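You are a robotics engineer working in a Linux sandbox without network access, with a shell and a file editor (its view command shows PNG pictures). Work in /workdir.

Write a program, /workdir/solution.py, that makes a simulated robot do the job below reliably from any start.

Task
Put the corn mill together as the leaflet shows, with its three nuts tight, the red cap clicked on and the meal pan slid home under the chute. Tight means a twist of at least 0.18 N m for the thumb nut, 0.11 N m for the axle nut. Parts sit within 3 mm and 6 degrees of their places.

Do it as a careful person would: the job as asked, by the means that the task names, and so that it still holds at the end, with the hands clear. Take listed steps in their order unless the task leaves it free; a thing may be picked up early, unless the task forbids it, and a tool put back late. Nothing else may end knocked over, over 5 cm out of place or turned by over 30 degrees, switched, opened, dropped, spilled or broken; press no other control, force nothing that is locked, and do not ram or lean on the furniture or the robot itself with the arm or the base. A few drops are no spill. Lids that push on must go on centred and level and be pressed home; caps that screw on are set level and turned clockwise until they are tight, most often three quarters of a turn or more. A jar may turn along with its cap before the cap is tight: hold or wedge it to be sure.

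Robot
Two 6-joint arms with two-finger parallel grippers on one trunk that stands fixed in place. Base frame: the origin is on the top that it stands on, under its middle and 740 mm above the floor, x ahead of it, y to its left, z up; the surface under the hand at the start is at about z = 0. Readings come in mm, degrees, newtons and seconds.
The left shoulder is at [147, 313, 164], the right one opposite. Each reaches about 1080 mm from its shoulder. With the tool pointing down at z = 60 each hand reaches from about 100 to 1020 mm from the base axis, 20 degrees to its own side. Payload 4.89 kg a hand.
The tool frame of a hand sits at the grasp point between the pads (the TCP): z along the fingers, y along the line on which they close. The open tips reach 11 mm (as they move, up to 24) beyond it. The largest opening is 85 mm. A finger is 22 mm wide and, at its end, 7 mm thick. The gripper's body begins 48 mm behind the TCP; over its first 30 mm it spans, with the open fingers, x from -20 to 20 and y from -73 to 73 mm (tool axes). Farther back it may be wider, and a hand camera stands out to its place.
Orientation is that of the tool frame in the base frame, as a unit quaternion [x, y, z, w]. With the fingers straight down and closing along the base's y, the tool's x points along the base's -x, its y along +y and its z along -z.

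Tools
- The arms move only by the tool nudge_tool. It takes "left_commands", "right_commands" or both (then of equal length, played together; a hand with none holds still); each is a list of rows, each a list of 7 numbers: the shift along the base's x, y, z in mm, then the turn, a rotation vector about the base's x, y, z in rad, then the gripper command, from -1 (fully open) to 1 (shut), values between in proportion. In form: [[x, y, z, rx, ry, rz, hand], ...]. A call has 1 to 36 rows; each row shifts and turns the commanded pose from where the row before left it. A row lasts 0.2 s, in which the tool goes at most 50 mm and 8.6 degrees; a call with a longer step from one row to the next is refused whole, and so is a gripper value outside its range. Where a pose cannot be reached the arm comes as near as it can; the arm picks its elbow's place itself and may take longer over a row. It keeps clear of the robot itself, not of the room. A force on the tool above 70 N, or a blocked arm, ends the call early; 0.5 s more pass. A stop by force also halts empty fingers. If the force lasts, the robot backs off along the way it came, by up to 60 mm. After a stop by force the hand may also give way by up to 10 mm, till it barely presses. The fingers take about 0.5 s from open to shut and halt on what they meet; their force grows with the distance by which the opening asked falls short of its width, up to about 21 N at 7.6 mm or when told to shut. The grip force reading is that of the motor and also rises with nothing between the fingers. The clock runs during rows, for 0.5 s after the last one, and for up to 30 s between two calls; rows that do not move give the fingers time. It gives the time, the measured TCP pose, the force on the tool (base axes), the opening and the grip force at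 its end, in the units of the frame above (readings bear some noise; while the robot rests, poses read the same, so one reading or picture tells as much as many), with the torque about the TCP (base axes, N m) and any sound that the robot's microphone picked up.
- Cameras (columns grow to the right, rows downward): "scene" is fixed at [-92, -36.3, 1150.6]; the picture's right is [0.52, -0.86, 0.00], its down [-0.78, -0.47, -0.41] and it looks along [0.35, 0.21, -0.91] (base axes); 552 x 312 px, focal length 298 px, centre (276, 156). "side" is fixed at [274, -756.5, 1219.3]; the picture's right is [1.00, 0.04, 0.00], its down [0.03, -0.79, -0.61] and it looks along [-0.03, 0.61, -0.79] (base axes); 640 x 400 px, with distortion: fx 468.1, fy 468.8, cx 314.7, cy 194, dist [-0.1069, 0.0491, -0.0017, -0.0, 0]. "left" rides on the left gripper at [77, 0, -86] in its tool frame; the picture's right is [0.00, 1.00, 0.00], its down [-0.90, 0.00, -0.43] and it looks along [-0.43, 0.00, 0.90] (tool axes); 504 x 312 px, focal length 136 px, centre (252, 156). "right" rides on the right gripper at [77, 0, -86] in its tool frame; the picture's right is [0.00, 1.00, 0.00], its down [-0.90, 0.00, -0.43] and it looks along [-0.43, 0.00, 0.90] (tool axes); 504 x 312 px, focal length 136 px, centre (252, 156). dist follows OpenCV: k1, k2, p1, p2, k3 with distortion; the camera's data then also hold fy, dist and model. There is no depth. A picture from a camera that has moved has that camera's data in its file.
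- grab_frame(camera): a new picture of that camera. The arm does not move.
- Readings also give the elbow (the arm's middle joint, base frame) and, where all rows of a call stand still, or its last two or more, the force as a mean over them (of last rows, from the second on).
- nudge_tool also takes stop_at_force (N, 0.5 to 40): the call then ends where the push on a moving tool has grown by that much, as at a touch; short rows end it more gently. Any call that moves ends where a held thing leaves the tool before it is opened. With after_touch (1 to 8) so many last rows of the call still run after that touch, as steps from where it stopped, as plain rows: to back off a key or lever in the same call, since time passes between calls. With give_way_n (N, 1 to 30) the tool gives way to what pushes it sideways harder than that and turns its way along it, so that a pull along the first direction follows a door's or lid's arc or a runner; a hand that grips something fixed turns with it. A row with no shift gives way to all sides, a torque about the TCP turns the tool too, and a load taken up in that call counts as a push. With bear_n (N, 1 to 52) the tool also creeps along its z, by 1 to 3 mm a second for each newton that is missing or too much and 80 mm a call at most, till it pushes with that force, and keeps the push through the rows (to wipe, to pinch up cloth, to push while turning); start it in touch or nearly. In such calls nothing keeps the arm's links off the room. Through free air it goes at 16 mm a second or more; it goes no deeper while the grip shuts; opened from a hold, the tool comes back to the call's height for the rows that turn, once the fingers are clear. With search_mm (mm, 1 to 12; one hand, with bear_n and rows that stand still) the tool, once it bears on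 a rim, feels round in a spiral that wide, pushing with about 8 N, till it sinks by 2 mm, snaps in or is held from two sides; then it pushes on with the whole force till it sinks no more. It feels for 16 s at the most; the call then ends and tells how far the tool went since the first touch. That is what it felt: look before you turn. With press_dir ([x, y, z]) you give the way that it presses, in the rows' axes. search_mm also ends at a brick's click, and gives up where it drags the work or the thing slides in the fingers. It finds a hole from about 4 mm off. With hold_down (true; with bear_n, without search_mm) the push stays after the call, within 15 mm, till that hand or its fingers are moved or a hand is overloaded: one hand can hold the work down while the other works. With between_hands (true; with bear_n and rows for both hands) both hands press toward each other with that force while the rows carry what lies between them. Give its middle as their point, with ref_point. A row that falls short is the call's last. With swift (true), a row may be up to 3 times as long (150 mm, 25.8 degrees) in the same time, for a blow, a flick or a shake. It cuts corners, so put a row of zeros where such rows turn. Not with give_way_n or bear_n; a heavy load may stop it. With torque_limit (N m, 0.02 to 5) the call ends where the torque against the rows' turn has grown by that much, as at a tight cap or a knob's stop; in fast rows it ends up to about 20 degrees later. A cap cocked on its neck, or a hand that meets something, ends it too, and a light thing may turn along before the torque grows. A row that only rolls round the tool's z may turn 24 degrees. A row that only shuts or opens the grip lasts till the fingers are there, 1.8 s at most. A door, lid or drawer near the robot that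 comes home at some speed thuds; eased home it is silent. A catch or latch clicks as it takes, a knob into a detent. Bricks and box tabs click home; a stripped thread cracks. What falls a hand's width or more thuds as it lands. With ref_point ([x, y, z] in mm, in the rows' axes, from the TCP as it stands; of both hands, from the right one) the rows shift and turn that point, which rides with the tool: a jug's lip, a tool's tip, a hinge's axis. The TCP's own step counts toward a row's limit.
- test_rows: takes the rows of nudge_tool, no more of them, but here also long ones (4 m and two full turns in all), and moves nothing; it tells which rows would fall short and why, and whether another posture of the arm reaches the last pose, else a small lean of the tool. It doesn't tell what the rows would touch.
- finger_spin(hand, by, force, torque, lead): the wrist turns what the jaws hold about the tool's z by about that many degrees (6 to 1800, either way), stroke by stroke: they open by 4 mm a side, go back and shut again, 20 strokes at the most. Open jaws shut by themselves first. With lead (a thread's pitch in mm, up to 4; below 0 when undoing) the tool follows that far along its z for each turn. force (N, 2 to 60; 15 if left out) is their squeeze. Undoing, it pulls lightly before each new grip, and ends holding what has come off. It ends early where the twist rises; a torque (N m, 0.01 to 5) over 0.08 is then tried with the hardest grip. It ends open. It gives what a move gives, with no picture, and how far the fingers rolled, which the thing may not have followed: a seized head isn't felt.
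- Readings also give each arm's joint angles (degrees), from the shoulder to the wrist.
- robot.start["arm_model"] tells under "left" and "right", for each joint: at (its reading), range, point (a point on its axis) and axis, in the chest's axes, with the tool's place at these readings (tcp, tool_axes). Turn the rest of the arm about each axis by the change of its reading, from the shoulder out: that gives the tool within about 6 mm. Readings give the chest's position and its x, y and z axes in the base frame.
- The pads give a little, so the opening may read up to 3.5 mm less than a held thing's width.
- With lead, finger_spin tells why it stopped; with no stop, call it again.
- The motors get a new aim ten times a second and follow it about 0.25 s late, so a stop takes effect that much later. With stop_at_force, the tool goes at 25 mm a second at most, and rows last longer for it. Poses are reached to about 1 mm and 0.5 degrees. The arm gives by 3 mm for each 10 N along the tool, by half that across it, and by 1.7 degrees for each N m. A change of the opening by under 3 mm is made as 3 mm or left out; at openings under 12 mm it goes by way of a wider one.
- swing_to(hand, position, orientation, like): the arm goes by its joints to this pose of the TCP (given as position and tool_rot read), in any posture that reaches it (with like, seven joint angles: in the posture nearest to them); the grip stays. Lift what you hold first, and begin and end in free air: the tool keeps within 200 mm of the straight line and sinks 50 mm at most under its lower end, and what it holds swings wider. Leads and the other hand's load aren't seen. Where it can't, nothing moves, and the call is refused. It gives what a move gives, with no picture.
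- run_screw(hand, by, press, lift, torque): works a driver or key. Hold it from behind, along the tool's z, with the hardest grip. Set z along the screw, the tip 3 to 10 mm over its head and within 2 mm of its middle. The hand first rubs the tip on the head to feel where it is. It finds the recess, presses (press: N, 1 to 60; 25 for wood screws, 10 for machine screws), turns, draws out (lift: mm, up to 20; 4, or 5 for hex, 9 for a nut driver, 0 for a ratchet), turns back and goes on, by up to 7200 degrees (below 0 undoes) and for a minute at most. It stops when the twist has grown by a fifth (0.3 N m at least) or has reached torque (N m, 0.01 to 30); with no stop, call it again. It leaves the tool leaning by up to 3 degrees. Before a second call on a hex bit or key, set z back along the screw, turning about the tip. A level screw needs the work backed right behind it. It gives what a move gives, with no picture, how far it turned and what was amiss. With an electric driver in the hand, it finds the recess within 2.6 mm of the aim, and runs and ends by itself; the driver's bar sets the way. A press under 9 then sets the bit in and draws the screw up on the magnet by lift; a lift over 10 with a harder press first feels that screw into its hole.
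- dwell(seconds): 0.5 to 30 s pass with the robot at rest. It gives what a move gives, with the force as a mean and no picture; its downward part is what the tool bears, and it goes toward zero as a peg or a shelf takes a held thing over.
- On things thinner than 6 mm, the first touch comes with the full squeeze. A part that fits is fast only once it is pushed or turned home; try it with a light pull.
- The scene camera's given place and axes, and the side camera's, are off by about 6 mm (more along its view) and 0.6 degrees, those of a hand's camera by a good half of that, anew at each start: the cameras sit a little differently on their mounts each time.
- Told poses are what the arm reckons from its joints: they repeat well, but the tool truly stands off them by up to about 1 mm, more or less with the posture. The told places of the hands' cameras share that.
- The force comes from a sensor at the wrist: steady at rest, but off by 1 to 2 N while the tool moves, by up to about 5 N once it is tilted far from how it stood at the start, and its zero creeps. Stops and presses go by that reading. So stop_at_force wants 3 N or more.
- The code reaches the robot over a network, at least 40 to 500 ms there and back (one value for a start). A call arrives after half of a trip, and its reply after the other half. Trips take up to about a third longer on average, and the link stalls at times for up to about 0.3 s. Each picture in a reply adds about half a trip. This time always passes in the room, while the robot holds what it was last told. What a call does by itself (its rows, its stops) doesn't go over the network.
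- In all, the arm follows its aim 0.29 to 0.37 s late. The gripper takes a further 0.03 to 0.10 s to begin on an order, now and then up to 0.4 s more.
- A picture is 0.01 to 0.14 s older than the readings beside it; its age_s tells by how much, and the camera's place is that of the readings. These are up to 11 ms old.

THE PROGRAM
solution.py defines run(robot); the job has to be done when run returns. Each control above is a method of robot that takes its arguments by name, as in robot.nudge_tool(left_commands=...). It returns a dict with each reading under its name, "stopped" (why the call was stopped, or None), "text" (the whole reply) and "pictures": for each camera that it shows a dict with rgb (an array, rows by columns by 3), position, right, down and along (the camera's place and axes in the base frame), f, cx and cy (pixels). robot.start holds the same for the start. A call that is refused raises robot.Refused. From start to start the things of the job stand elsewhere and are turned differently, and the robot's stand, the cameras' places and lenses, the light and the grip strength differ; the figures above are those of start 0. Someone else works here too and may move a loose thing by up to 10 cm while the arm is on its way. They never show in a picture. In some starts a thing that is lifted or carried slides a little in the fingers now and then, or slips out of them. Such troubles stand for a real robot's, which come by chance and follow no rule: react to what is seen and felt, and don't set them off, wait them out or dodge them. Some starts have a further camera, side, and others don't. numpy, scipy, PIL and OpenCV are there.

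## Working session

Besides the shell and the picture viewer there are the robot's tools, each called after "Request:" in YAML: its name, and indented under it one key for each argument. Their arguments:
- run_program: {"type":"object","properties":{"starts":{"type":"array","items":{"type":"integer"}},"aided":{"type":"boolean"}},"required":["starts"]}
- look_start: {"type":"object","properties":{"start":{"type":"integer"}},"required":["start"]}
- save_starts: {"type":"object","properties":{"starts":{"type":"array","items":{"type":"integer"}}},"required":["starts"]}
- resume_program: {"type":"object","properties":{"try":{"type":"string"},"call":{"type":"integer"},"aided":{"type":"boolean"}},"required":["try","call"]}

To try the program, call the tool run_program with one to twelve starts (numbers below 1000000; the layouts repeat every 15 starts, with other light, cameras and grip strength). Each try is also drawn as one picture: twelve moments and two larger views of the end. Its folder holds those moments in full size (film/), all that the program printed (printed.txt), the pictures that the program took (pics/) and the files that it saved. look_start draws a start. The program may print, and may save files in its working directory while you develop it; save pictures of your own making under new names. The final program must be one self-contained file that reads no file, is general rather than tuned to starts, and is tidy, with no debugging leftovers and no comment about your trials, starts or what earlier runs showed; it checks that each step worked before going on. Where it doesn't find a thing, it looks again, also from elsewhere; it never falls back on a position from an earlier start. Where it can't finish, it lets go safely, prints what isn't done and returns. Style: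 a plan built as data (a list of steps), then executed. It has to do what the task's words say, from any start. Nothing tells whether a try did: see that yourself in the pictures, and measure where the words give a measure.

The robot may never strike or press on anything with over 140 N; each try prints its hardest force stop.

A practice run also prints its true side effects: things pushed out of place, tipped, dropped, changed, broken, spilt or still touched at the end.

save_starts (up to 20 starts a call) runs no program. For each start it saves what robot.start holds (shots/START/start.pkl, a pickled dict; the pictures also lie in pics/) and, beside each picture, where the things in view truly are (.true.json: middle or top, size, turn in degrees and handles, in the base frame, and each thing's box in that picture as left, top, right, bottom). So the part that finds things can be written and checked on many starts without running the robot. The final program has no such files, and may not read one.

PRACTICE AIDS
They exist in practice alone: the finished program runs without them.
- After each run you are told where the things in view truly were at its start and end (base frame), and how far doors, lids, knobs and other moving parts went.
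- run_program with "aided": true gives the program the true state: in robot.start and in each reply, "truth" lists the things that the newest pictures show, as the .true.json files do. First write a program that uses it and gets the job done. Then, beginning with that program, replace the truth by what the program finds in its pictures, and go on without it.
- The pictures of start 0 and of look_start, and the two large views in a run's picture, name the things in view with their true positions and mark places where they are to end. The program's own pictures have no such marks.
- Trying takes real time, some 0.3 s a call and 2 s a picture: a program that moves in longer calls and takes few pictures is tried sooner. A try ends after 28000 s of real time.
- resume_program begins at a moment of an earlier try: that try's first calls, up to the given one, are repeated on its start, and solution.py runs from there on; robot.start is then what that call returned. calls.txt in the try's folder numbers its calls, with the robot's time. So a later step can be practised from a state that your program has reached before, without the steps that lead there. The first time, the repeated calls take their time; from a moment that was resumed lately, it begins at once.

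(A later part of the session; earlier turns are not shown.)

```bash
cd /workdir && cat src/40_robot.py src/50_cell.py
```

```text
# ---------------------------------------------------------------- driving an arm

ROWS_A_CALL = 36
FALLEN_SHORT = 8.0


class Arm:
    """One arm with its hand: what it reads and its basic moves."""

    def __init__(self, robot, side, readings):
        self.robot, self.side, self.readings = robot, side, readings
        self.opening, self.aim, self.load, self.heard_click = self.width, self.pose, None, False

    @property
    def pose(self):
        frame = pose(self.readings[f"{self.side}_position"])
        frame[:3, :3] = Rotation.from_quat(self.readings[f"{self.side}_tool_rot"]).as_matrix()
        return frame

    @property
    def joints(self):
        return np.array(self.readings[f"{self.side}_joint angles"], float)[[0, 1, 3, 4, 5, 6]]

    @property
    def width(self):
        return self.readings[f"{self.side}_gripper_width"]

    @property
    def force(self):
        return np.array(self.readings[f"{self.side}_contact_force"], float)

    @property
    def twist(self):
        return self.readings[f"{self.side}_torque"][2]

    @property
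    def roll_room(self):
        """How far the wrist can still turn clockwise and anticlockwise."""
        roll = SIDES[self.side] * self.joints[5]
        return JOINT_HIGH[5] + roll, JOINT_HIGH[5] - roll

    def call(self, control, **arguments):
        try:
            reply = getattr(self.robot, control)(**arguments)
        except self.robot.Refused as refusal:
            raise Setback(f"{control} was refused: {refusal}") from refusal
        self.readings.update(reply)
        self.heard_click |= any(sound in str(reply.get("heard")) for sound in ("snap", "click"))
        return reply

    def commands(self, start, poses):
        hand = float(np.clip(1 - 2 * self.opening / FULL_OPENING, -1, 1))
        rows = [[*(b[:3, 3] - a[:3, 3]), *turn_between(a, b), hand] for a, b in zip([start, *poses], poses)]
        return np.array(rows).tolist()

    def can_follow(self, poses):
        """Whether the robot itself finds all the poses in reach, from one to the next."""
        poses = list(poses)[::-1][::len(poses) // ROWS_A_CALL + 1][::-1]
        return "fall short" not in self.call("test_rows", **{f"{self.side}_commands": self.commands(self.aim, poses)})["text"]

    def follow(self, poses, **options):
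        """Runs through the poses, a row each, and returns why it stopped early, if it did."""
        rows, stopped = self.commands(self.aim, poses), None
        while rows and not stopped:
            stopped = self.call("nudge_tool", **{f"{self.side}_commands": rows[:ROWS_A_CALL]}, **options)["stopped"]
            rows = rows[ROWS_A_CALL:]
        if not stopped and "bear_n" not in options and length(self.pose[:3, 3] - poses[-1][:3, 3]) > FALLEN_SHORT:
            stopped = "it fell short"
        self.aim = self.pose if stopped or "bear_n" in options else poses[-1]
        return stopped

    def move(self, goal, step=40.0, **options):
        return self.follow(line(self.aim, goal, step), **options)

    def stay(self, rows=1, **options):
        return self.follow([self.aim] * rows, **options)

    def open_to(self, opening):
        self.opening = opening
        return self.stay()

    def align(self, goal, within=0.3):
        """Comes down on a pose from the same side each time, which takes up the play in the joints."""
        outward = unit((goal[:3, 3] - [60, 420 * SIDES[self.side], 0]) * [1, 1, 0])
        above = shifted(goal, 2 * np.cross(UP, outward) + 3 * UP)
        for _ in range(3):
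            stopped = self.follow([*line(self.aim, above, 25), above, goal])
            self.aim = self.pose
            if stopped or gap(self.pose, goal) < within:
                break
        return stopped


# ---------------------------------------------------------------- the work place

# Camera places (x, y on the arm's own side, z), with the hand's yaw and tilt, for looking over the table.
SURVEY = [(400, 130, 300, 0, 0), (170, 150, 300, 0, 10), (250, 350, 300, 0, 20), (430, 420, 300, 0, 0), (230, 580, 300, 0, 25)]
FURTHER = [(100, 620, 300, 60, 20), (400, 600, 300, 0, 0), (560, 330, 340, 180, 0), (330, 250, 280, 90, 0), (120, 220, 280, 0, 25),
           (200, 20, 300, 0, 10), (400, 0, 320, 180, 0)]
# Tool places (x, z) and yaws over the mill, for calibrating a camera.
CALIBRATION = [(0, 215, 0), (0, 215, 90), (0, 215, 180), (0, 215, 270), (100, 140, 0), (-100, 140, 180)]
# The tool's distances and leans for looking round a place on the table, and at a part from close by.
ROUND = [(165, 0), (250, 0), (230, 25), (230, -25)]
CLOSE = [(50, -15), (60, 0), (90, 0), (90, 25), (130, 0), *ROUND]
MOVED_BY, BOUNCED_BY = 150.0, 220.0


def camera_over(at, yaw, tilt):
    """The tool pose that puts the hand's camera at a point."""
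    tool = pose(yaw=yaw, pitch=180 + tilt)
    return shifted(tool, np.array(at) - carry(tool, CAMERA_AT))


@dataclass
class Load:
    """A part in the fingers, with its pose in the tool frame and the pose in which it stood."""
    kind: Kind
    pose: np.ndarray
    origin: np.ndarray

    @property
    def balls(self):
        return np.c_[carry(self.pose, self.kind.balls[:, :3]), self.kind.balls[:, 3]]


class Cell:
    """The robot and what it knows of the things round it."""

    def __init__(self, robot):
        self.robot, self.readings = robot, dict(robot.start)
        self.arms = {side: Arm(robot, side, self.readings) for side in SIDES}
        self.cameras = {side: Camera() for side in SIDES}
        self.mill = self.leaflet = self.table = None
        self.mill_for, self.loose, self.fitted, self.table_points, self.attempted, self.lost = {}, [], [], [], [], []

    @property
    def fixed(self):
        return [thing for thing in (self.mill, self.leaflet, *self.fitted) if thing]

    @property
    def things(self):
        return self.fixed + self.loose

    @property
    def joints(self):
        return {side: arm.joints for side, arm in self.arms.items()}

    @property
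    def unfitted(self):
        return [kind for kind in PARTS for _ in range(kind.count - sum(thing.kind is kind for thing in self.fitted))]

    def part(self, kind):
        return next(thing for thing in self.fitted if thing.kind is kind)

    def others(self, thing):
        return [other for other in self.things if other is not thing]

    def space(self, side, without=None):
        return Space(side, self.others(without), self.arms[OTHER[side]].joints)

    def view(self, side, picture):
        arm = self.arms[side]
        return View(picture, self.cameras[side], *robot_balls(side, arm.joints, self.arms[OTHER[side]].joints, arm.width))

    def look(self, side):
        return self.view(side, self.robot.grab_frame(camera=side)["pictures"][side])

    def path(self, side, goal):
        """A free path to a tool pose or to joint angles; None if there is none."""
        arm = self.arms[side]
        joints = joints_for(side, goal)[0] if np.ndim(goal) == 2 else goal
        opening, load = (arm.width, arm.load.balls) if arm.load else (arm.opening, None)
        return self.space(side).route(arm.joints, joints, opening, load)

    def travel(self, side, path):
        arm = self.arms[side]
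        if path is None:
            raise Setback(f"the {side} arm has no free path")
        stopped = len(path) and arm.follow([*path, path[-1]])
        if stopped:
            raise Setback(f"the {side} arm did not arrive: {stopped}")

    def go(self, side, goal):
        self.travel(side, self.path(side, goal))

    def retreat_for(self, side, park):
        """The posture that an arm has to be in for the other one to reach its park; None if none will do."""
        arm, other = self.arms[side], self.arms[OTHER[side]]
        for retreat in (arm.joints, *(parked(side, *place) for place in PARKS)):
            if (Space(other.side, self.things, retreat).route(other.joints, park, other.opening) is not None
                    and self.path(side, retreat) is not None):
                return retreat
        return None

    def make_way(self, side, park=None):
        """Parks the other arm, so that this one can work."""
        park = parked(OTHER[side]) if park is None else park
        retreat = self.retreat_for(side, park)
        if retreat is None:
            raise Setback("the arms are in each other's way")
        self.go(side, retreat)
        self.go(OTHER[side], park)

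    def has_paths(self, plan, shift):
        """Whether the arm can get to the part, and with it to its goal shifted by so much."""
        thing, side, opening = plan.thing, plan.side, open_width(plan.thing.kind)
        retreat, space = self.retreat_for(side, plan.park), Space(side, self.others(thing), plan.park)
        if retreat is None:
            return False
        over_part = joints_for(side, hover(space, thing.pose @ plan.grasp, opening))[0]
        over_goal = joints_for(side, shifted(plan.goal @ plan.grasp, shift))[0]
        load = Load(thing.kind, inverse(plan.grasp), thing.pose)
        return (Space(side, self.things, plan.park).route(retreat, over_part, opening) is not None
                and space.route(over_part, over_goal, thing.kind.hold.width, load.balls) is not None)

    def path_to_part(self, plan):
        """Gets both arms ready for a plan; returns the path to over its part, or None if the robot would not go down to it."""
        side, arm, grasp = plan.side, self.arms[plan.side], plan.thing.pose @ plan.grasp
        self.make_way(side, plan.park)
        arm.open_to(open_width(plan.thing.kind))
        over = hover(self.space(side, plan.thing), grasp, arm.opening)
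        path = self.path(side, over)
        return path if path is not None and arm.can_follow([*path, *line(over, grasp, 25)]) else None

    def choose(self, plans, shift):
        """Takes the hand over a part by the best plan, shunning those like ones that came to nothing; None if none works."""
        plans, blocked = [plan for plan in plans if sum(plan.likeness(other) == 1 for other in self.attempted) < 3], []
        for _ in range(min(len(plans), 16)):
            plan = max(plans, key=lambda plan: plan.worth - 3 * sum(map(plan.likeness, self.attempted))
                       - 8 * sum(plan.likeness(other) for other in blocked if np.allclose(other.park, plan.park)))
            path = self.path_to_part(plan) if self.has_paths(plan, shift) else None
            if path is not None:
                self.attempted.append(plan)
                self.travel(plan.side, path)
                return plan
            blocked.append(plan)
            plans = [other for other in plans if other is not plan]
        return None

    def look_from(self, side, tools, count=np.inf):
        """Views from those of the tool poses that can be reached, up to a count."""
        views = []
        for tool in tools:
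            if len(views) < count and self.space(side).room_at(tool, self.arms[side].opening)[0] > 8:
                try:
                    self.go(side, tool)
                    views.append(self.look(side))
                except Setback:
                    continue
        return views

    def look_over(self, side, places):
        sign = SIDES[side]
        return self.look_from(side, [camera_over((x, y * sign, z), yaw * sign, tilt) for x, y, z, yaw, tilt in places])

    def look_round(self, side, at, choices, count):
        self.arms[side].open_to(FULL_OPENING)
        return self.look_from(side, [pose((*at, 0), yaw, 180 + tilt) @ pose((0, 0, -back))
                                     for back, tilt in choices for yaw in (0, 90, 180, 270)], count)

    def find_mill(self):
        """Finds the mill and the leaflet that stands behind it."""
        views = [self.view(side, self.robot.start["pictures"][side]) for side in SIDES]
        for side, y in (("left", 0), ("left", 250), ("right", 250), (None, None)):
            table = Map(views, 4.0)
            mill = table.candidates(MILL, 1)[0]
            leaflets = [found for found in table.candidates(LEAFLET, 8) if gap(found.pose, mill.pose) < 400]
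            if mill.match > (0.33 if side else 0.2) and leaflets and leaflets[0].match > 0.5:
                self.mill, self.leaflet = replace(mill, doubt=8), replace(leaflets[0], doubt=10)
                return
            if side:
                self.make_way(side)
                views += self.look_over(side, [(330, y, 470, 0, 0)])
        raise Stuck("the mill and its leaflet were not found")

    def calibrate(self, side):
        """Finds how the hand's camera sits and where the mill is for this arm; returns views of its side of the table."""
        self.make_way(side)
        tools = np.array([self.mill.pose @ pose((x, 0, z), yaw, 180) for x, z, yaw in CALIBRATION])
        near = self.look_from(side, tools[np.argsort(-np.nan_to_num(joints_for(side, tools)[:, 5]))])
        wide, camera, fits = self.look_over(side, SURVEY), self.cameras[side], []
        closer = Map(near, 3.0, area=around([self.mill.pose], 240)).candidates(MILL, 1)[0]
        for mill in (self.mill, closer, replace(closer, pose=closer.pose @ pose(yaw=180))):
            camera.correction = pose()
            for views, reach in ((near, 5), (near + wide[:2], 2)):
                mill = fit(mill, views, standing(MILL, rise=0.7), reach=reach, camera=camera)
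            fits.append((mill, camera.correction))
        mill, camera.correction = max(fits, key=lambda found: found[0].match)
        if len(near) < 3 or mill.match < 0.4:
            raise Stuck(f"the {side} camera could not be calibrated on the mill")
        self.mill_for[side], self.mill = mill.pose, replace(mill, doubt=0)
        return near + wide

    def prepare(self):
        """Calibrates both cameras and finds everything."""
        self.find_mill()
        views = [view for side in SIDES for view in self.calibrate(side)]
        leaflet = fit(self.leaflet, best_views(self.leaflet, views, 5), standing(LEAFLET), reach=4)
        self.leaflet = replace(leaflet, doubt=3) if leaflet.match > 0.4 else self.leaflet
        self.table = Map(views, 4.0, [self.mill]).table_top()
        self.survey(views)
        self.table_points = [thing.pose[:2, 3] for thing in self.things]

    def survey(self, views=()):
        """Finds the loose parts in the views, and looks from other places while any is missing."""
        views, fallen = list(views), not views
        rounds = [(side, places) for places in ((FURTHER,) if views else (SURVEY, FURTHER)) for side in SIDES]
        for side, places in [*rounds, (None, None)]:
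            if len(views) > len(SURVEY):
                self.loose = spot_parts(views, self.unfitted, self.fixed, self.table, fallen)
                if len(self.loose) == len(self.unfitted):
                    return
            if side:
                self.make_way(side)
                views += self.look_over(side, places)

    def search(self, side, kind, places):
        """Looks for a lost part, standing or fallen, round the places where it was."""
        stops = np.linspace(places[0][:2, 3], places[-1][:2, 3], int(gap(places[0], places[-1]) / 150) + 1)
        views = [view for stop in stops for view in self.look_round(side, stop, ROUND, 4 if len(stops) < 3 else 2)]
        self.loose += spot_parts(views, [kind.part], self.things, around(places, BOUNCED_BY, self.table), fallen=True)

    def inspect(self, thing):
        """Looks at a part from close by and from all sides, to tell which way up it is."""
        views = []
        for side in sorted(SIDES, key=lambda side: -SIDES[side] * thing.pose[1, 3]):
            if len(views) < 3:
                self.make_way(side)
                views += self.look_round(side, thing.pose[:2, 3], CLOSE, 4)
        self.loose.remove(thing)
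        found = spot_parts(views, [thing.kind.part], self.things, around([thing.pose], MOVED_BY, self.table), fallen=True)
        self.loose += [replace(seen, upset=gap(seen.pose, thing.pose) > 40) for seen in found]

    def find(self, kind):
        """The loose parts of a kind, once it is known where and how they lie."""
        for surveys_left in (2, 1, 0):
            for _ in range(2):
                for thing in [thing for thing in self.loose if thing.kind.part is kind and thing.upset]:
                    self.inspect(thing)
            parts = [thing for thing in self.loose if thing.kind.part is kind]
            if parts:
                return sorted(parts, key=lambda thing: thing.kind is not kind)
            if surveys_left:
                self.survey()
        raise Stuck(f"the {kind.name} was not found")

    def review(self, side, view, target):
        """Follows the loose parts in a view to where they are now; says whether the target is still in its place."""
        in_place = False
        for thing in sorted(self.loose, key=lambda thing: thing is not target):
            others = self.others(thing)
            if thing is not target and (gap(thing.pose, target.pose) > 220 or EdgeSight(view, thing, others).share < 0.9):
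                continue
            seen = fit(thing, [view], standing(thing.kind), others)
            if seen.match > FOUND:
                in_place |= thing is target
            else:
                found = spot_parts([view], [thing.kind], others, around([thing.pose], MOVED_BY + thing.kind.radius, self.table))
                if not found and thing is target:
                    self.loose.remove(thing)
                    self.lost.append((side, thing.kind, [thing.pose]))
                    raise Setback(f"the {thing.kind.name} is no longer where it was")
                seen = found[0] if found else thing
            thing.pose = seen.pose
        return in_place
```

```bash
cd /workdir && cat src/60_carry.py src/80_plan.py
```

```text
# ---------------------------------------------------------------- taking and setting down

TOUCH, TUG = 4.0, 14.0


def holds(arm):
    return arm.load is not None and arm.load.kind.hold.width - 4.5 < arm.width < arm.load.kind.hold.width + 3


def held_pose(arm):
    return arm.pose @ arm.load.pose


def foot_of(arm):
    """The height of the held part's foot."""
    return held_pose(arm)[2, 3]


def tool_for(arm, part_pose):
    return part_pose @ inverse(arm.load.pose)


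def come_down(arm, over, goal, gently):
    """Goes down the line from over to goal, feeling its way over the last stretch; returns whether it met something."""
    if arm.aim[2, 3] > goal[2, 3] + gently + 5 and arm.move(toward(goal, over, gently), 30):
        return True
    return bool(arm.move(goal, 5, stop_at_force=TOUCH + 1))


def pick(cell, plan):
    """Grips the part under the hand and lifts it."""
    side, thing, kind = plan.side, plan.thing, plan.thing.kind
    arm, views = cell.arms[side], [cell.look(side)]
    if not cell.review(side, views[0], thing):
        raise Setback(f"the {kind.name} has been moved")
    grasp, space = thing.pose @ plan.grasp, cell.space(side, thing)
    if room_over(space, grasp[None], arm.opening).max() < -2:
        raise Setback(f"something is in the way of the {kind.name}")
    over = hover(space, grasp, arm.opening)
    if come_down(arm, over, grasp, kind.height - kind.hold.low + 8):
        raise Setback(f"the fingers met something over the {kind.name}")
    views.append(cell.look(side))
    seen = fit(thing, views, standing(kind, rise=0.5), cell.others(thing))
    if kind in LOOKALIKE:
        tell_apart(cell, thing, seen, views)
    if seen.match < FOUND or gap(seen.pose, thing.pose) > FINGER_ROOM / 2:
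        raise Setback(f"the {kind.name} is not between the fingers")
    arm.open_to(0)
    held = squared_up(inverse(arm.pose) @ seen.pose, plan.grasp, kind)
    arm.load = Load(kind, held, arm.pose @ held)
    cell.loose.remove(thing)
    if not holds(arm):
        raise Setback(f"the {kind.name} was not gripped")
    eased = toward(grasp, over, 12)
    stopped = arm.follow([*line(grasp, eased, 6), *line(eased, over, 30)])
    if stopped or not holds(arm):
        raise Setback(f"the {kind.name} did not come up with the hand")
    check_hold(arm, cell.look(side))


def tell_apart(cell, thing, seen, views):
    """Swaps a part's name with its lookalike's if close views show that they were mixed up."""
    rival = fit(replace(thing, kind=LOOKALIKE[thing.kind]), views, standing(thing.kind, rise=0.5), cell.others(thing))
    twins = [other for other in cell.loose if other.kind is rival.kind]
    if twins and rival.match > seen.match:
        min(twins, key=lambda other: other.match).kind = thing.kind
        thing.kind, thing.pose, thing.match = rival.kind, rival.pose, 1.0
        raise Setback(f"that is a {rival.kind.name}")


def squared_up(held, grasp, kind):
    """A part's pose in the tool frame once the closing pads have centred it, and turned it if it has flats."""
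    if kind.hold.spots == Hold.spots:
        return shifted(held, (0, -held[1, 3], 0))
    held = inverse(grasp) @ pose((grasp @ held)[:3, 3])
    return shifted(held, (0, -carry(held, (grasp[0, 3], 0, 0))[1], 0))


def seen_in_fingers(arm, view, slide, freedom):
    """The held part fitted in a view, beginning that far down the fingers, and how far down it then lies."""
    kind, held = arm.load.kind, held_pose(arm)
    pads = arm.pose @ pose((0, 0, tip_reach(kind.hold.width) - 4))
    swing = 3.0 if kind.radius > 40 else 0.5
    seen = fit(Thing(kind, shifted(held, slide * pads[:3, 2])), [view], (0.3, 0.2, freedom, 0, swing, 0.3), reach=5, pivot=pads)
    return seen, (inverse(pads) @ seen.pose @ inverse(held) @ pads)[2, 3]


def check_hold(arm, view):
    """Makes sure that the held part has not slid far down the fingers."""
    (near, _), *lower = (seen_in_fingers(arm, view, slide, 2.5) for slide in (0, 7, 14, 21))
    far, slide = max(lower, key=lambda found: found[0].match)
    if slide > 5 and far.match > max(near.match + 0.1, FOUND):
        arm.load.pose = inverse(arm.pose) @ far.pose
        raise Setback(f"the {arm.load.kind.name} has slid down the fingers")


def measure_load(cell, side):
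    """Looks at the held part, which may have slid or swung a little between the pads; returns the view."""
    arm, view = cell.arms[side], cell.look(side)
    check_hold(arm, view)
    (slid, slide), (in_place, _) = (seen_in_fingers(arm, view, 0, freedom) for freedom in (2.5, 0.1))
    if not holds(arm) or slid.match < 0.08:
        raise Setback(f"the {arm.load.kind.name} does not sit in the fingers as it did")
    arm.load.pose = inverse(arm.pose) @ (slid if slide > 2 else in_place).pose
    return view


def let_go(cell, side):
    """Opens the fingers and draws them straight up."""
    arm = cell.arms[side]
    kind, arm.load = arm.load.kind, None
    arm.open_to(max(kind.hold.width + 10, arm.width + 6))
    withdraw(cell, side)


def withdraw(cell, side):
    """Raises the hand clear of whatever stands under it; says whether it came up freely."""
    arm = cell.arms[side]
    arm.aim, options = arm.pose, {}
    if gap(arm.aim, cell.mill.pose) < 130:
        top = max(thing.pose[2, 3] + thing.kind.height for thing in [cell.mill, *cell.fitted])
        foot = foot_of(arm) if arm.load else arm.aim[2, 3] - tip_reach(arm.width)
        goal, options = raised(arm.aim, max(top + 12 - foot, 0)), {"stop_at_force": TUG} if arm.load else {}
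    else:
        goal = hover(cell.space(side), arm.aim, arm.width) if arm.aim[2, 3] < TRAVEL_HEIGHT - 30 else arm.aim
    eased = raised(arm.aim, 1)
    return goal[2, 3] < eased[2, 3] or not arm.follow([eased, *line(eased, goal, 25), goal], **options)


def set_down(cell, side, goal):
    """Stands the held part on the table, pressing a large one level if it has swung in the fingers; returns it."""
    arm = cell.arms[side]
    kind = arm.load.kind
    tool = tool_for(arm, goal)
    over = hover(cell.space(side), tool, open_width(kind))
    path = cell.path(side, over)
    cell.travel(side, cell.path(side, toward(tool, over, 70)) if path is None else path)
    if not come_down(arm, over, raised(tool, 8), 25):
        arm.move(raised(tool, -22), 2, stop_at_force=TOUCH)
    if kind.radius > 40 and foot_of(arm) > 5:
        arm.move(tool, 2, stop_at_force=TUG)
    if not holds(arm) or foot_of(arm) > 15:
        raise Setback(f"the {kind.name} did not reach the table")
    let_go(cell, side)
    cell.loose.append(Thing(kind, goal))
    return cell.loose[-1]


def free_spots(cell, thing):
    """Poses on the table, between the things that stood on it, with the most room round the part first."""
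    hull = cv2.convexHull(np.array(cell.table_points, np.float32))
    places = [(x, y, 0) for x in range(150, 500, 20) for y in range(-400, 401, 20)
              if cv2.pointPolygonTest(hull, (x, y), True) > 25]
    yaws = range(0, thing.kind.period, 45) if thing.kind.radius > 45 else [0]
    spots = np.array([pose(at, yaw) for at in places for yaw in yaws])
    ground = balls_at(spots, thing.kind.balls[thing.kind.balls[:, 2] < 5])[..., :3]
    room = depth_off(FEET, ground).min(1) - 60
    for other in cell.others(thing):
        room = np.minimum(room, depth_off(other.kind.solids, carry(inverse(other.pose), ground)).min(1))
    worth = np.minimum(room, 60) - length(spots[:, :2, 3] - thing.pose[:2, 3]) / 40
    chosen = []
    for spot in spots[room > 22][np.argsort(-worth[room > 22])]:
        if len(chosen) < 24 and all(gap(spot, other) > 45 or spot[:, 0] @ other[:, 0] < 0.1 for other in chosen):
            chosen.append(spot)
    return chosen


def turns_of(kind, spot):
    """The ways round in which a part can stand at a spot."""
    return np.array([spot @ pose(yaw=yaw) for yaw in range(0, 360, kind.period if kind.radius > 45 else 30)])


def stage(cell, thing, suits=lambda moved: True):
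    """Moves a part to a free spot that suits, with the hand leaning if need be; says whether it found a way."""
    spots = list(itertools.islice((spot for spot in free_spots(cell, thing) if suits(replace(thing, pose=spot))), 5))
    for tilt in TILTS if spots else ():
        goals = np.vstack([turns_of(thing.kind, spot) for spot in spots])
        plan = cell.choose(carries(thing, cell.things, cell.joints, goals, rises(70), tilt), 70 * UP)
        if plan:
            pick(cell, plan)
            set_down(cell, plan.side, plan.goal)
            return True
    return False


def upright_carries(cell, thing, things, tilt):
    """The ways to give a fallen part its quarter turn on the way to a free spot."""
    kind = thing.kind.becomes
    goals = [turns_of(kind, spot) @ inverse(thing.kind.turn) for spot in free_spots(cell, Thing(kind, thing.pose))[:4]]
    return carries(thing, things, cell.joints, np.vstack(goals), rises(70), tilt) if goals else []


def stand_up(cell, thing):
    """Takes a fallen part with the hand leaning one way and sets it down leaning the other; says whether it found a way."""
    kind, frames = thing.kind, alike(thing.kind, thing.pose)
    for tilt in RIGHTING_TILTS:
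        choices = [upright_carries(cell, replace(thing, pose=frame), cell.others(thing), tilt) for frame in frames]
        for plans in sorted(filter(None, choices), key=lambda plans: -max(plan.worth for plan in plans))[:3]:
            thing.pose = plans[0].thing.pose
            plan = cell.choose([replace(plan, thing=thing) for plan in plans], 70 * UP)
            if plan:
                pick(cell, plan)
                arm, goal = cell.arms[plan.side], plan.goal @ kind.turn
                arm.load = Load(kind.becomes, arm.load.pose @ kind.turn, goal)
                set_down(cell, plan.side, goal).upset = True
                return True
    return False


def hindrances(cell, part):
    """The loose things that stand in the way of the best grasps that a part would have without them."""
    kind, others = part.kind, [thing for thing in cell.loose if thing is not part]
    for tilt in TILTS:
        plans = carries(part, cell.fixed, cell.joints, part.pose[None], rises(70), tilt)
        blocking = [[thing for thing in others
                     if room_over(Space(plan.side, [thing], plan.park), (part.pose @ plan.grasp)[None], open_width(kind)).max() <= 0]
                    for plan in sorted(plans, key=lambda plan: -plan.worth)[:8]]
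        if any(blocking):
            return list(dict.fromkeys(thing for things in sorted(blocking, key=len) for thing in things))
    return []


def put_back(cell, side):
    """Stands the held part where it came from or, failing that, on a free spot."""
    arm = cell.arms[side]
    kind, origin = arm.load.kind, arm.load.origin
    goals = [pose((*origin[:2, 3], 0), yaw_of(origin))]
    for spot in free_spots(cell, Thing(kind, origin))[:6]:
        turns = turns_of(kind, spot)
        room = room_along(cell.space(side), tool_for(arm, turns), rises(70), open_width(kind))
        if room.max() > 3:
            goals.append(turns[room.argmax()])
    for goal in goals:
        try:
            return set_down(cell, side, goal)
        except Setback:
            if not holds(arm):
                raise
            withdraw(cell, side)
    raise Stuck(f"there is no room to put the {kind.name} down")


def clear_hands(cell):
    """Gets both hands empty and clear of the things."""
    for side, arm in cell.arms.items():
        if arm.load and not holds(arm):
            cell.lost.append((side, arm.load.kind, [arm.load.origin, held_pose(arm)]))
            let_go(cell, side)
        elif not withdraw(cell, side) and arm.load:
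            name = arm.load.kind.name
            let_go(cell, side)
            raise Stuck(f"the {name} is jammed on the mill")
        elif arm.load:
            put_back(cell, side)


# ---------------------------------------------------------------- the job

STUDS = (STUD_SPAN, -STUD_SPAN)
PLAN = [
    Step(PAN, slide_in, (-73, 0, 10)),
    Step(THRUST_RING, drop_on, (0, 0, 63), AXLE_TOP, lowest=121),
    Step(SLEEVE, slip_on, (0, 0, 71), AXLE_TOP),
    Step(CONE, drop_on, (0, 0, 74), AXLE_TOP, lowest=124),
    Step(WORM, slip_on, (0, 0, 98), AXLE_TOP),
    Step(BURR_RING, slip_on, (0, 0, 80), AXLE_TOP, yaw=90),
    Step(HOPPER, slip_on, (0, 0, 92), AXLE_TOP, yaw=90),
    *(Step(SPACER, slip_on, (0, y, 97), STUD_TOP) for y in STUDS),
    *(Step(THUMB_NUT, screw_on, (0, y, 105), STUD_TOP, lowest=111, pitch=1.0, twist=0.18) for y in STUDS),
    Step(COLLAR, slip_on, (0, 0, 136), AXLE_TOP),
    Step(CRANK, slip_on, (0, 0, 152), AXLE_TOP),
    Step(AXLE_NUT, screw_on, (0, 0, 173), AXLE_TOP, lowest=180, pitch=1.25, twist=0.11),
    Step(GRIP, slip_on, (PIN_SPAN, 0, 161), PIN_TOP),
    Step(CAP, click_on, (PIN_SPAN, 0, 202), PIN_TOP, lowest=205),
]
ATTEMPTS, MOVES = 10, 8


def fetch(cell, step):
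    """Takes the step's part in a grasp in which it can be fitted; returns the side of the arm that holds it."""
    seats, shifts = alike(step.kind, step.seat_pose(cell.mill.pose)), step.shifts(cell.mill.pose)

    def plans_for(thing, things):
        if thing.kind.becomes:
            return upright_carries(cell, thing, things, RIGHTING_TILTS[0])
        return carries(thing, things, cell.joints, seats, shifts, all_round=step.pitch > 0)

    for _ in range(MOVES):
        parts = cell.find(step.kind)
        plan = cell.choose([plan for part in parts if part.kind is step.kind for plan in plans_for(part, cell.things)], shifts[-1])
        if plan:
            pick(cell, plan)
            return plan.side
        if not (any(stand_up(cell, part) for part in parts if part.kind.becomes)
                or any(stage(cell, part, lambda moved: plans_for(moved, cell.others(part))) for part in parts)
                or any(stage(cell, thing) for thing in hindrances(cell, parts[0]))):
            break
    raise Stuck(f"the {step.kind.name} cannot be reached")


def carry_out(cell, step):
    """Does one step, beginning it anew after each setback; returns the side of the arm that did it."""
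    cell.attempted.clear()
    for attempt in range(ATTEMPTS):
        try:
            if attempt:
                clear_hands(cell)
            while cell.lost:
                cell.search(*cell.lost.pop())
            side = fetch(cell, step)
            cell.fitted.append(Thing(step.kind, step.skill(cell, side, step), doubt=0))
            return side
        except Setback as setback:
            print(f"{step.kind.name}: {setback}")
    raise Stuck(f"the {step.kind.name} could not be fitted")


def stand_back(cell):
    """Leaves both hands empty and away from the mill."""
    try:
        clear_hands(cell)
        for side in SIDES:
            cell.make_way(side)
    except (Stuck, Setback) as reason:
        print(f"The hands could not be parked: {reason}")


def run(robot):
    cell, todo = Cell(robot), list(PLAN)
    try:
        cell.prepare()
        while todo:
            carry_out(cell, todo[0])
            todo.pop(0)
    except (Stuck, Setback) as reason:
        print(f"Not done: {', '.join(step.kind.name for step in todo)} ({reason})")
    if cell.mill:
        stand_back(cell)
```

```bash
cd /workdir && cat src/70_fit.py; cat w20.py w19.py w17.py; cat dev/x7.py dev/x7a.py
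```

```text
# ---------------------------------------------------------------- fitting a part to the mill

AXLE_TOP, AXLE_SHOULDER, STUD_TOP, PIN_TOP = 186.0, 173.0, 116.0, 210.5
SEAT_PLAY, SLIDE_PLAY = 2.5, 5.0
PAN_START, RAIL_TOP = -35.0, 16.0
ROLL_A_ROW, ROLL_MARGIN = 23.5, 12.0
TWIST_A_DEGREE, TWIST_TO_SPARE, LEAST_TWIST_TO_SPARE = 0.013, 0.11, 0.035
CAP_PUSHES = (20, 28, 36)


@dataclass
class Step:
    """One part's fitting.

    seat and yaw place the part in the mill's frame. Its foot meets its axle, stud or pin at the height
    entry, and the hand takes it down to the height lowest: from there it falls, or a nut's thread begins.
    """
    kind: Kind
    skill: callable
    seat: tuple
    entry: float = 0.0
    lowest: float = 0.0
    yaw: float = 0.0
    pitch: float = 0.0
    twist: float = 0.0

    def __post_init__(self):
        self.lowest = max(self.lowest, self.seat[2])

    def seat_pose(self, mill):
        return mill @ pose(self.seat, self.yaw)

    def shifts(self, mill):
        """The places, relative to the seat, that the part goes through in the fingers."""
        if self.kind is PAN:
            return [mill[:3, :3] @ by for by in ((0, 0, 0), (PAN_START, 0, 0), (PAN_START, 0, 45), (PAN_START, 0, 90))]
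        low, high = self.seat[2] if self.pitch else self.lowest, self.entry + 20
        return [(0, 0, z - self.seat[2]) for z in np.linspace(low, high, int((high - low) / 30) + 2)]


def at_height(frame, z):
    return raised(frame, z - frame[2, 3])


def bring_over(cell, side, step, start):
    """Carries the held part to a pose over its seat, the way round that leaves the hand most room; returns the seat."""
    arm, mill = cell.arms[side], cell.mill_for[side]
    seats = alike(step.kind, step.seat_pose(mill))
    tools = tool_for(arm, seats)
    room = room_along(cell.space(side), tools, step.shifts(mill), open_width(step.kind))
    effort = length((joints_for(side, shifted(tools, start)) - arm.joints) * JOINT_COST)
    for best in np.argsort(np.nan_to_num(effort / 50 - np.minimum(room, 10), nan=np.inf))[:8]:
        path = cell.path(side, shifted(tools[best], start)) if room[best] > -4 else None
        if path is not None:
            cell.travel(side, path)
            return seats[best]
    raise Setback(f"the hand has no way to the seat of the {step.kind.name}")


def approach(cell, side, step):
    """Brings the held part over its seat and measures it there; returns the seat."""
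    seat = bring_over(cell, side, step, (0, 0, step.entry + 20 - step.seat[2]))
    view = measure_load(cell, side)
    return shifted(seat, pin_offset(cell, side, view)) if step.entry == PIN_TOP else seat


def pin_offset(cell, side, view):
    """How far the crank's pin stands from where it would with the crank pointing straight ahead."""
    arm, crank = cell.arms[side], cell.part(CRANK)
    straight = at_height(cell.mill_for[side], crank.pose[2, 3])
    others = cell.others(crank) + ([Thing(arm.load.kind, held_pose(arm))] if arm.load else [])
    crank.pose, seen = straight @ pose(yaw=yaw_of(crank.pose) - yaw_of(straight)), crank
    for reach in (8, 3):
        seen = fit(seen, [view], (0.4, 0.4, 0.5, 0, 0, 6), others, reach=reach)
    if seen.match > 0.15:
        crank.pose = seen.pose
    return (carry(crank.pose, (PIN_SPAN, 0, 0)) - carry(straight, (PIN_SPAN, 0, 0))) * [1, 1, 0]


def sink(arm, z, edges):
    """Lowers the held part till its foot is at z or it meets something, most gently round the heights of the edges."""
    foot = (arm.aim @ arm.load.pose)[2, 3]
    offset, poses = arm.aim[2, 3] - foot, []
    while foot > z:
        foot = max(foot - (1.6 if any(-2 < foot - edge < 7 for edge in edges) else 4.5), z)
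        poses.append(at_height(arm.aim, foot + offset))
    stopped = poses and arm.follow(poses, stop_at_force=TOUCH)
    if not holds(arm):
        raise Setback(f"the {arm.load.kind.name} left the fingers")
    return bool(stopped)


def feel_down(arm, step):
    """Lowers the held part, feeling round wherever it catches; says whether it got down."""
    for _ in range(3):
        sink(arm, step.lowest - 1.5, (step.entry, AXLE_SHOULDER, step.lowest))
        caught_at = foot_of(arm)
        if caught_at < step.lowest + SEAT_PLAY:
            return True
        arm.stay(3, bear_n=8, search_mm=4)
        if foot_of(arm) > caught_at - 3.5:
            break
        arm.move(raised(arm.aim, 3))
    return foot_of(arm) < step.lowest + SLIDE_PLAY


def thread_on(arm, step, seat):
    """Takes the held part down over its axle, stud or pin, trying other turns of it if it goes on the square sleeve."""
    on_square = step.kind in (CONE, WORM, COLLAR, CRANK)
    for turn in (0, 6, -6, 13, -13, 21, -21) if on_square else (0, 0):
        arm.align(tool_for(arm, at_height(seat @ pose(yaw=turn), step.entry + 4)))
        if feel_down(arm, step):
            if turn:
                arm.move(tool_for(arm, arm.aim @ arm.load.pose @ pose(yaw=-turn)))
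            return
        if arm.move(raised(arm.aim, step.entry + 7 - foot_of(arm)), 12, stop_at_force=TUG):
            break
    raise Setback(f"the {step.kind.name} does not go on")


def slip_on(cell, side, step):
    """Slips a part over the axle, a stud or the pin, down to its seat."""
    arm, seat = cell.arms[side], approach(cell, side, step)
    thread_on(arm, step, seat)
    if not sink(arm, step.lowest - SLIDE_PLAY - 2, [step.lowest]):
        raise Setback(f"nothing bears the {step.kind.name} at its seat")
    let_go(cell, side)
    return seat


def drop_on(cell, side, step):
    """Takes a part down the axle as far as the hand can follow, and lets it slide the rest of the way."""
    arm, seat = cell.arms[side], approach(cell, side, step)
    thread_on(arm, step, seat)
    released = at_height(seat, foot_of(arm))
    let_go(cell, side)
    view = cell.look(side)
    down, up = (fit(Thing(step.kind, at), [view], standing(step.kind, 1, 3, 2), cell.fixed) for at in (seat, released))
    if up.match > max(down.match, FOUND):
        raise Stuck(f"the {step.kind.name} hangs above its seat")
    return seat


def slide_in(cell, side, step):
    """Stands the pan between its rails and slides it to the stop."""
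    arm, (ahead, across) = cell.arms[side], cell.mill_for[side][:3, :2].T
    seat = bring_over(cell, side, step, PAN_START * ahead + 90 * UP)
    measure_load(cell, side)
    start = shifted(seat, PAN_START * ahead)
    arm.move(tool_for(arm, raised(start, 80)))
    for aside in (0, -1.3, 1.3, -2.6, 2.6):
        over = tool_for(arm, shifted(start, aside * across + 12 * UP))
        come_down(arm, raised(over, 70), over, 5)
        sink(arm, step.lowest - 1.5, [step.lowest, RAIL_TOP])
        if foot_of(arm) < step.lowest + 4.2:
            break
    else:
        raise Setback("the pan does not stand between its rails")
    arm.move(raised(arm.pose, 0.7))
    entry, goal = arm.aim, shifted(arm.aim, (5 - PAN_START) * ahead)
    near = shifted(goal, -12 * ahead)
    at_stop = arm.follow([*line(entry, near, 4), *line(near, goal, 1.5)], stop_at_force=TOUCH + 1)
    if not (at_stop and holds(arm)) or gap(held_pose(arm), seat) > 4:
        arm.move(entry, 10)
        raise Setback("the pan does not slide home")
    let_go(cell, side)
    return seat


def rolls(start, angle, pitch, step=ROLL_A_ROW):
    """Poses that turn the hand clockwise, seen from above, and follow a thread down."""
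    count = max(int(np.ceil(abs(angle) / step)), 1)
    return [raised(start, -pitch * turn / 360) @ pose(yaw=turn) for turn in np.linspace(0, angle, count + 1)[1:]]


def take_new_hold(arm, at):
    """Opens the fingers round the nut, winds the wrist back and grips again; returns the twist that reads with no load."""
    arm.open_to(arm.load.kind.hold.width + 8)
    slack, arm.aim = arm.twist, arm.pose
    centred = pose(at, yaw_of(arm.aim), 180)
    arm.follow([centred, *rolls(centred, min(ROLL_MARGIN - arm.roll_room[1], 0), 0)])
    arm.open_to(0)
    if not holds(arm):
        raise Setback(f"the {arm.load.kind.name} is not between the fingers")
    return slack


def tighten(arm, step, slack):
    """Turns on by small steps, never back, till the nut bears its twist with some to spare; returns the most that it bore."""
    most, goal = 0.0, step.twist + TWIST_TO_SPARE
    while most < goal and arm.roll_room[0] > ROLL_MARGIN + 20:
        turn = np.clip((goal - arm.twist + slack) / TWIST_A_DEGREE, 5, 20)
        if arm.follow(rolls(arm.aim, turn, step.pitch, 10)):
            break
        most = max(most, arm.twist - slack)
    return most


def screw_on(cell, side, step):
    """Sets a nut on its thread, runs it down and tightens it."""
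    arm, seat = cell.arms[side], approach(cell, side, step)
    thread_on(arm, step, seat)
    top = np.array([*(seat[:2, 3] + held_pose(arm)[:2, 3]) / 2, arm.pose[2, 3]])
    arm.load.pose = shifted(arm.load.pose, arm.load.pose[:3, 3] * [-1, -1, 0])
    needed = (step.lowest - step.seat[2]) / step.pitch * 360
    turned, resisted = 0.0, False
    while turned < 2 * needed:
        slack = take_new_hold(arm, top - UP * step.pitch * min(turned, needed) / 360)
        room = arm.roll_room[0]
        if resisted:
            resisted, most = False, tighten(arm, step, slack)
        else:
            resisted, most = bool(arm.follow(rolls(arm.aim, room - ROLL_MARGIN, step.pitch), torque_limit=0.07)), 0.0
        turned += max(room - arm.roll_room[0], 10)
        if most > step.twist + LEAST_TWIST_TO_SPARE:
            if turned < 0.6 * needed:
                raise Setback(f"the {step.kind.name} binds before it is down")
            let_go(cell, side)
            return seat
    raise Setback(f"the {step.kind.name} does not get tight")


def push_till_click(arm, pushes):
    for push in pushes:
        if not arm.heard_click:
            arm.stay(5, bear_n=push)


def centre_crank(cell, side, seat):
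    """Shuts the fingers on the crank's grip for a moment, which points the crank straight ahead; returns the pose over the cap."""
    arm, mill = cell.arms[side], cell.mill_for[side]
    arm.open_to(GRIP.hold.width + 36)
    overs = np.array([mill @ pose((PIN_SPAN, 0, seat + CAP.height + 8 + tip_reach(0)), yaw, 180) for yaw in (0, 180)])
    effort = length((joints_for(side, overs) - arm.joints) * JOINT_COST)
    over = overs[np.argmin(np.where(room_along(cell.space(side), raised(overs, -32), rises(50), arm.opening) > 0, effort, np.inf))]
    cell.go(side, raised(over, 10))
    if come_down(arm, arm.aim, raised(over, -32), 36):
        raise Setback("the fingers met something over the crank's grip")
    arm.open_to(0)
    arm.stay(2)
    arm.open_to(GRIP.hold.width + 10)
    arm.move(over)
    cell.part(CRANK).pose = at_height(mill, cell.part(CRANK).pose[2, 3])
    return over


def click_on(cell, side, step):
    """Sets the cap on the pin and pushes till it clicks, first with the cap in the fingers, then with their tips."""
    arm, seat = cell.arms[side], approach(cell, side, step)
    arm.heard_click = False
    thread_on(arm, step, seat)
    push_till_click(arm, CAP_PUSHES[:2])
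    let_go(cell, side)
    over = centre_crank(cell, side, step.seat[2])
    if not arm.heard_click:
        arm.open_to(0)
        arm.align(over)
        arm.move(raised(over, -16), 1.5, stop_at_force=TOUCH)
        push_till_click(arm, CAP_PUSHES)
        withdraw(cell, side)
        centre_crank(cell, side, step.seat[2])
    if not arm.heard_click:
        raise Stuck("the cap does not click on")
    return step.seat_pose(cell.mill_for[side])
exec(open('w19.py').read().split("if __name__=='__main__':\n    ims=[]; seen")[0])
def true_thing(t):
    K=true_kind(t); return Thing(K,pose((*t['centre'][:2],0),t['yaw']+90))
def table(name,which,show=lambda t:True,half=17):
    ims=[]; seen=set(); bad=0; n=0
    data=[(d,nm,t,(A if which=='close' else B),known) for d,nm,t,A,B,known in inspections() if nm==name]
    if which=='far': data+=[(d,nm,t,A,known) for d,nm,t,A,B,known in cached() if nm==name]
    for d,nm,t,A,known in data:
        key=(d,tuple(t['centre'])); K=true_kind(t) or KINDS[nm]
        if key in seen or len(A)<2: continue
        seen.add(key); P=pose((*t['centre'][:2],0)); M=Map(A,2.,known,around([P],40)); out=[]; best={}
        for kind in [K.part]+[k for k in FALLEN if k.part is K.part]:
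            g=M.candidates(kind,1)[0]; R=[]
            for yaw in (range(0,kind.period,90) if kind.becomes else [0]):
                R.append(fit(replace(g,pose=g.pose@pose(yaw=yaw)),best_views(g,A,4,known),standing(kind),known,reach=2))
            R.sort(key=lambda s:-s.match); s=best[kind]=R[0]
            out.append(kind.name.split()[0][:4]+('*' if kind is K else ' ')+f"{s.match:.2f}({g.match:.2f})"+(f" e{gap(s.pose,P):.1f}" if kind is K else '')+(f" y{wrap(yaw_of(s.pose)-t['yaw']-90,kind.period):.0f} 2nd {R[1].match:.2f}" if kind is K and kind.period>90 else ''))
        margin=best[K].match-max(s.match for k,s in best.items() if k is not K); bad+=margin<0; n+=1
        if show(t) or margin<.06:
            print(d[-3:],' | '.join(out),'%.2f'%margin,'BAD'*int(margin<0)); ims+=[crop(v,[best[K]],t['centre'],half,180//(2*half+1)) for v in (A*4)[:4]]
    print(name,which,bad,'bad of',n); ims and sheet(ims,'w20',8)
if __name__=='__main__':
    table(sys.argv[1],sys.argv[2],eval('lambda t:'+sys.argv[3]),int(sys.argv[4]) if len(sys.argv)>4 else 17)
# inspect-view sets with truth
exec(open('w17.py').read().split("if __name__=='__main__':\n    ims")[0])
import re
def inspections(pattern='runs/03[3-9]*'):
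    for d in sorted(glob.glob(pattern)):
        f=d+'/insp.pkl'
        if not os.path.exists(d+'/log.txt'): continue
        if not os.path.exists(f):
            cams,mill=cams_for(d); L=[]
            for l in open(d+'/log.txt'):
                m=re.search(r'INSPECT (.*?) \[ *(-?[\d.]+) +(-?[\d.]+) *\].* v (\d+) (\d+) ',l)
                if not m: continue
                W=loadv(d,cams,int(m[4]),int(m[5])); at=np.array([float(m[2]),float(m[3])])
                if not W: continue
                name=W[0].tag[8:]; T=[t for v in W for t in v.r['truth'] if t['name']==name and length(np.array(t['centre'][:2])-at)<40]
                if not T: continue
                k=int(m[4]); far=[v for v in loadv(d,cams,k-4,k) if v.tag.startswith('search')]
                known=known_in(W+far,mill,np.array(T[0]['centre'])); L.append((d,name,T[0],W,far,[(k.kind.name,k.pose,k.doubt) for k in known if k is mill or gap(k.pose,pose((*at,0)))>8]))
            for x in L:
                for v in x[3]+x[4]: v.r={'picture':v.r['picture'],'truth':[]}
            pickle.dump(L,open(f,'wb'))
        K=dict(KINDS,mill=MILL)
        yield from [(d,name,t,A,B,[Thing(K[n],p,doubt=q) for n,p,q in known]) for d,name,t,A,B,known in pickle.load(open(f,'rb'))]
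if __name__=='__main__':
    ims=[]; seen=set()
    for d,name,t,A,B,known in inspections():
        key=(d,tuple(t['centre']))
        if name==sys.argv[1] and eval(sys.argv[2]) and key not in seen:
            seen.add(key); print(d[-2:],t['centre'],t['yaw'],t['tilt'],[v.eye[2].round() for v in A]); h=int(sys.argv[3])
            ims+=[crop(v,[],t['centre'],h,180//(2*h+1)) for v in (A*4)[:4]]
    sheet(ims,'w19',8)
exec(open('w12.py').read().split("if __name__")[0])
import os
def true_kind(t):
    part=KINDS[t['name']]
    if t['tilt']<20: return part
    return next((k for k in FALLEN if k.part is part and k.name.startswith('upturned' if t['tilt']>160 else 'fallen')),None)
def cached():
    f='/tmp/groups.pkl'
    if not os.path.exists(f):
        L=[]
        for d,name,t,A,B,known in groups(DIRS):
            for v in A+B: v.r={'picture':v.r['picture']}
            L.append((d,name,t,A,B,[(k.kind.name,k.pose,k.doubt) for k in known]))
        pickle.dump(L,open(f,'wb'))
    K=dict(KINDS,mill=MILL)
    return [(d,name,t,A,B,[Thing(K[n],p,doubt=q) for n,p,q in known]) for d,name,t,A,B,known in pickle.load(open(f,'rb'))]
def crop(v,things,at,half=22,s=4):
    c=v.project(np.array(at,float)).round(); im=cv2.resize(cv2.getRectSubPix(np.asarray(v.r['picture']['rgb'])[...,::-1].copy(),(2*half+1,)*2,tuple(map(float,c))),None,fx=s,fy=s,interpolation=cv2.INTER_CUBIC)
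    for t in things:
        e=EdgeSight(v,t).edges
        for p in v.project(carry(t.pose,e[:,:3])): cv2.circle(im,tuple(((p-c+half+.5)*s).astype(int).tolist()),1,(255,255,0),-1)
    return im
if __name__=='__main__':
    ims=[]
    for d,name,t,A,B,known in cached():
        if name not in sys.argv[1].split(',') or len(A)<2: continue
        K=true_kind(t); c=np.array(t['centre'],float); P=pose((*c[:2],0))
        if K is None: continue
        area=around([P],200,np.array([[-30,-600],[720,600]])); M=Map(A,2.,known,area); out=[]; best=None
        for kind in [K.part]+[k for k in FALLEN if k.part is K.part]:
            R=[]
            for g in M.candidates(kind,7):
                for yaw in (0,180)[:1+(kind.period==360)]:
                    s=fit(replace(g,pose=g.pose@pose(yaw=yaw)),best_views(g,A,4,known),standing(kind),known,reach=2)
                    if not any(crowd(s,o) for o in known): R.append((s,g.match))
            near=[r for r in R if gap(r[0].pose,P)<12]; far=[r for r in R if gap(r[0].pose,P)>=25]
            txt=kind.name.split()[0][:4]+('*' if kind is K else ' ')
            if near:
                s,m=max(near,key=lambda r:r[0].match); txt+=f" {s.match:.2f}({m:.2f})"
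                if kind is K:
                    best=s; txt+=f" e{gap(s.pose,P):.1f} y{wrap(yaw_of(s.pose)-t['yaw'],180):.0f}"
                    if kind.period==360: txt+=' flip %.2f'%max([r[0].match for r in near if r[0].pose[:,0]@s.pose[:,0]<0]+[0])
                    if B: txt+=' B'+' '.join('%.2f'%fit(s,[v],standing(kind),known).match for v in B)
            else: txt+=' none'
            if far: s,m=max(far,key=lambda r:r[0].match); txt+=f" ph {s.match:.2f}({m:.2f})"
            out.append(txt)
        print(d[-3:],len(A),' | '.join(out),flush=True)
        ims+=[crop(v,[best] if best else [],c) for v in ((A+B)*3)[:6]]
    sheet(ims,'w17',12 if len(ims)>60 else 6)
class Enough(Exception): pass
def dropping(cell,side,step):
    arm=cell.arms[side]; kind=step.kind; G['drops']=G.get('drops',0)+1
    if G['drops']>DROPS:
        put_back(cell,side); raise Enough
    seats,shifts=alike(kind,step.seat_pose(cell.mill.pose)),step.shifts(cell.mill.pose)
    paths=[p for p in (cell.path(side,shifted(tool_for(arm,s),shifts[-1])) for s in seats[::max(len(seats)//4,1)]) if p is not None]
    path=list(min(paths,key=len)); k=min(int(G['rng'].choice(ROWS)),len(path)//2)
    while k and gap(path[k],cell.mill.pose)<170: k-=1
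    rows=arm.commands(arm.aim,path[:k+4]); hand=1-2*(kind.hold.width+4)/85
    for r in rows[k:]: r[6]=hand
    arm.call('nudge_tool',**{side+'_commands':rows}); arm.aim=arm.pose; arm.stay()
    say('DROP',kind.name,'row',k,'at',(path[k]@arm.load.pose)[:3,3].round())
    raise Setback('dropped')
def _se1(r,s,cell,side,kind,places):
    T=[(t['centre'],t['yaw'],t['tilt']) for t in G['R'].truth if t['name']==kind.part.name]
    say('SEARCH',[(t.kind.name,t.pose[:2,3].round(),round(yaw_of(t.pose)),round(t.match,2)) for t in cell.loose if t.kind.part is kind.part],'true',T)
_search=Cell.search
def search(self,*a):
    G['R'].tag='search '+a[1].part.name; _search(self,*a); _se1(0,0,self,*a)
Cell.search=search
def _sd1(r,s,cell,side,goal): say('  set down',cell.loose[-1].kind.name,goal[:2,3].round(),'lean %.0f'%(180-lean_of(cell.arms[side].pose)))
wrapf('set_down',None,_sd1)
def run(robot):
    G['R']=R=Rec(robot); cell=Cell(R); G['rng']=np.random.default_rng(int(abs(robot.start['left_position'][0]*1000+robot.start['right_position'][1]*10)))
    try:
        cell.prepare()
        for kind in ORDER:
            step=replace(next(s for s in PLAN if s.kind is kind),skill=dropping); G['drops']=0
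            try: carry_out(cell,step)
            except Enough: say('OK',kind.name)
            except Stuck as e: say('STUCK',e); clear_hands(cell)
    except Exception: say('CRASH',traceback.format_exc())
    say('END')
DROPS=3; ROWS=[1,2,3,4]; ORDER=[THUMB_NUT,CAP,GRIP]
```

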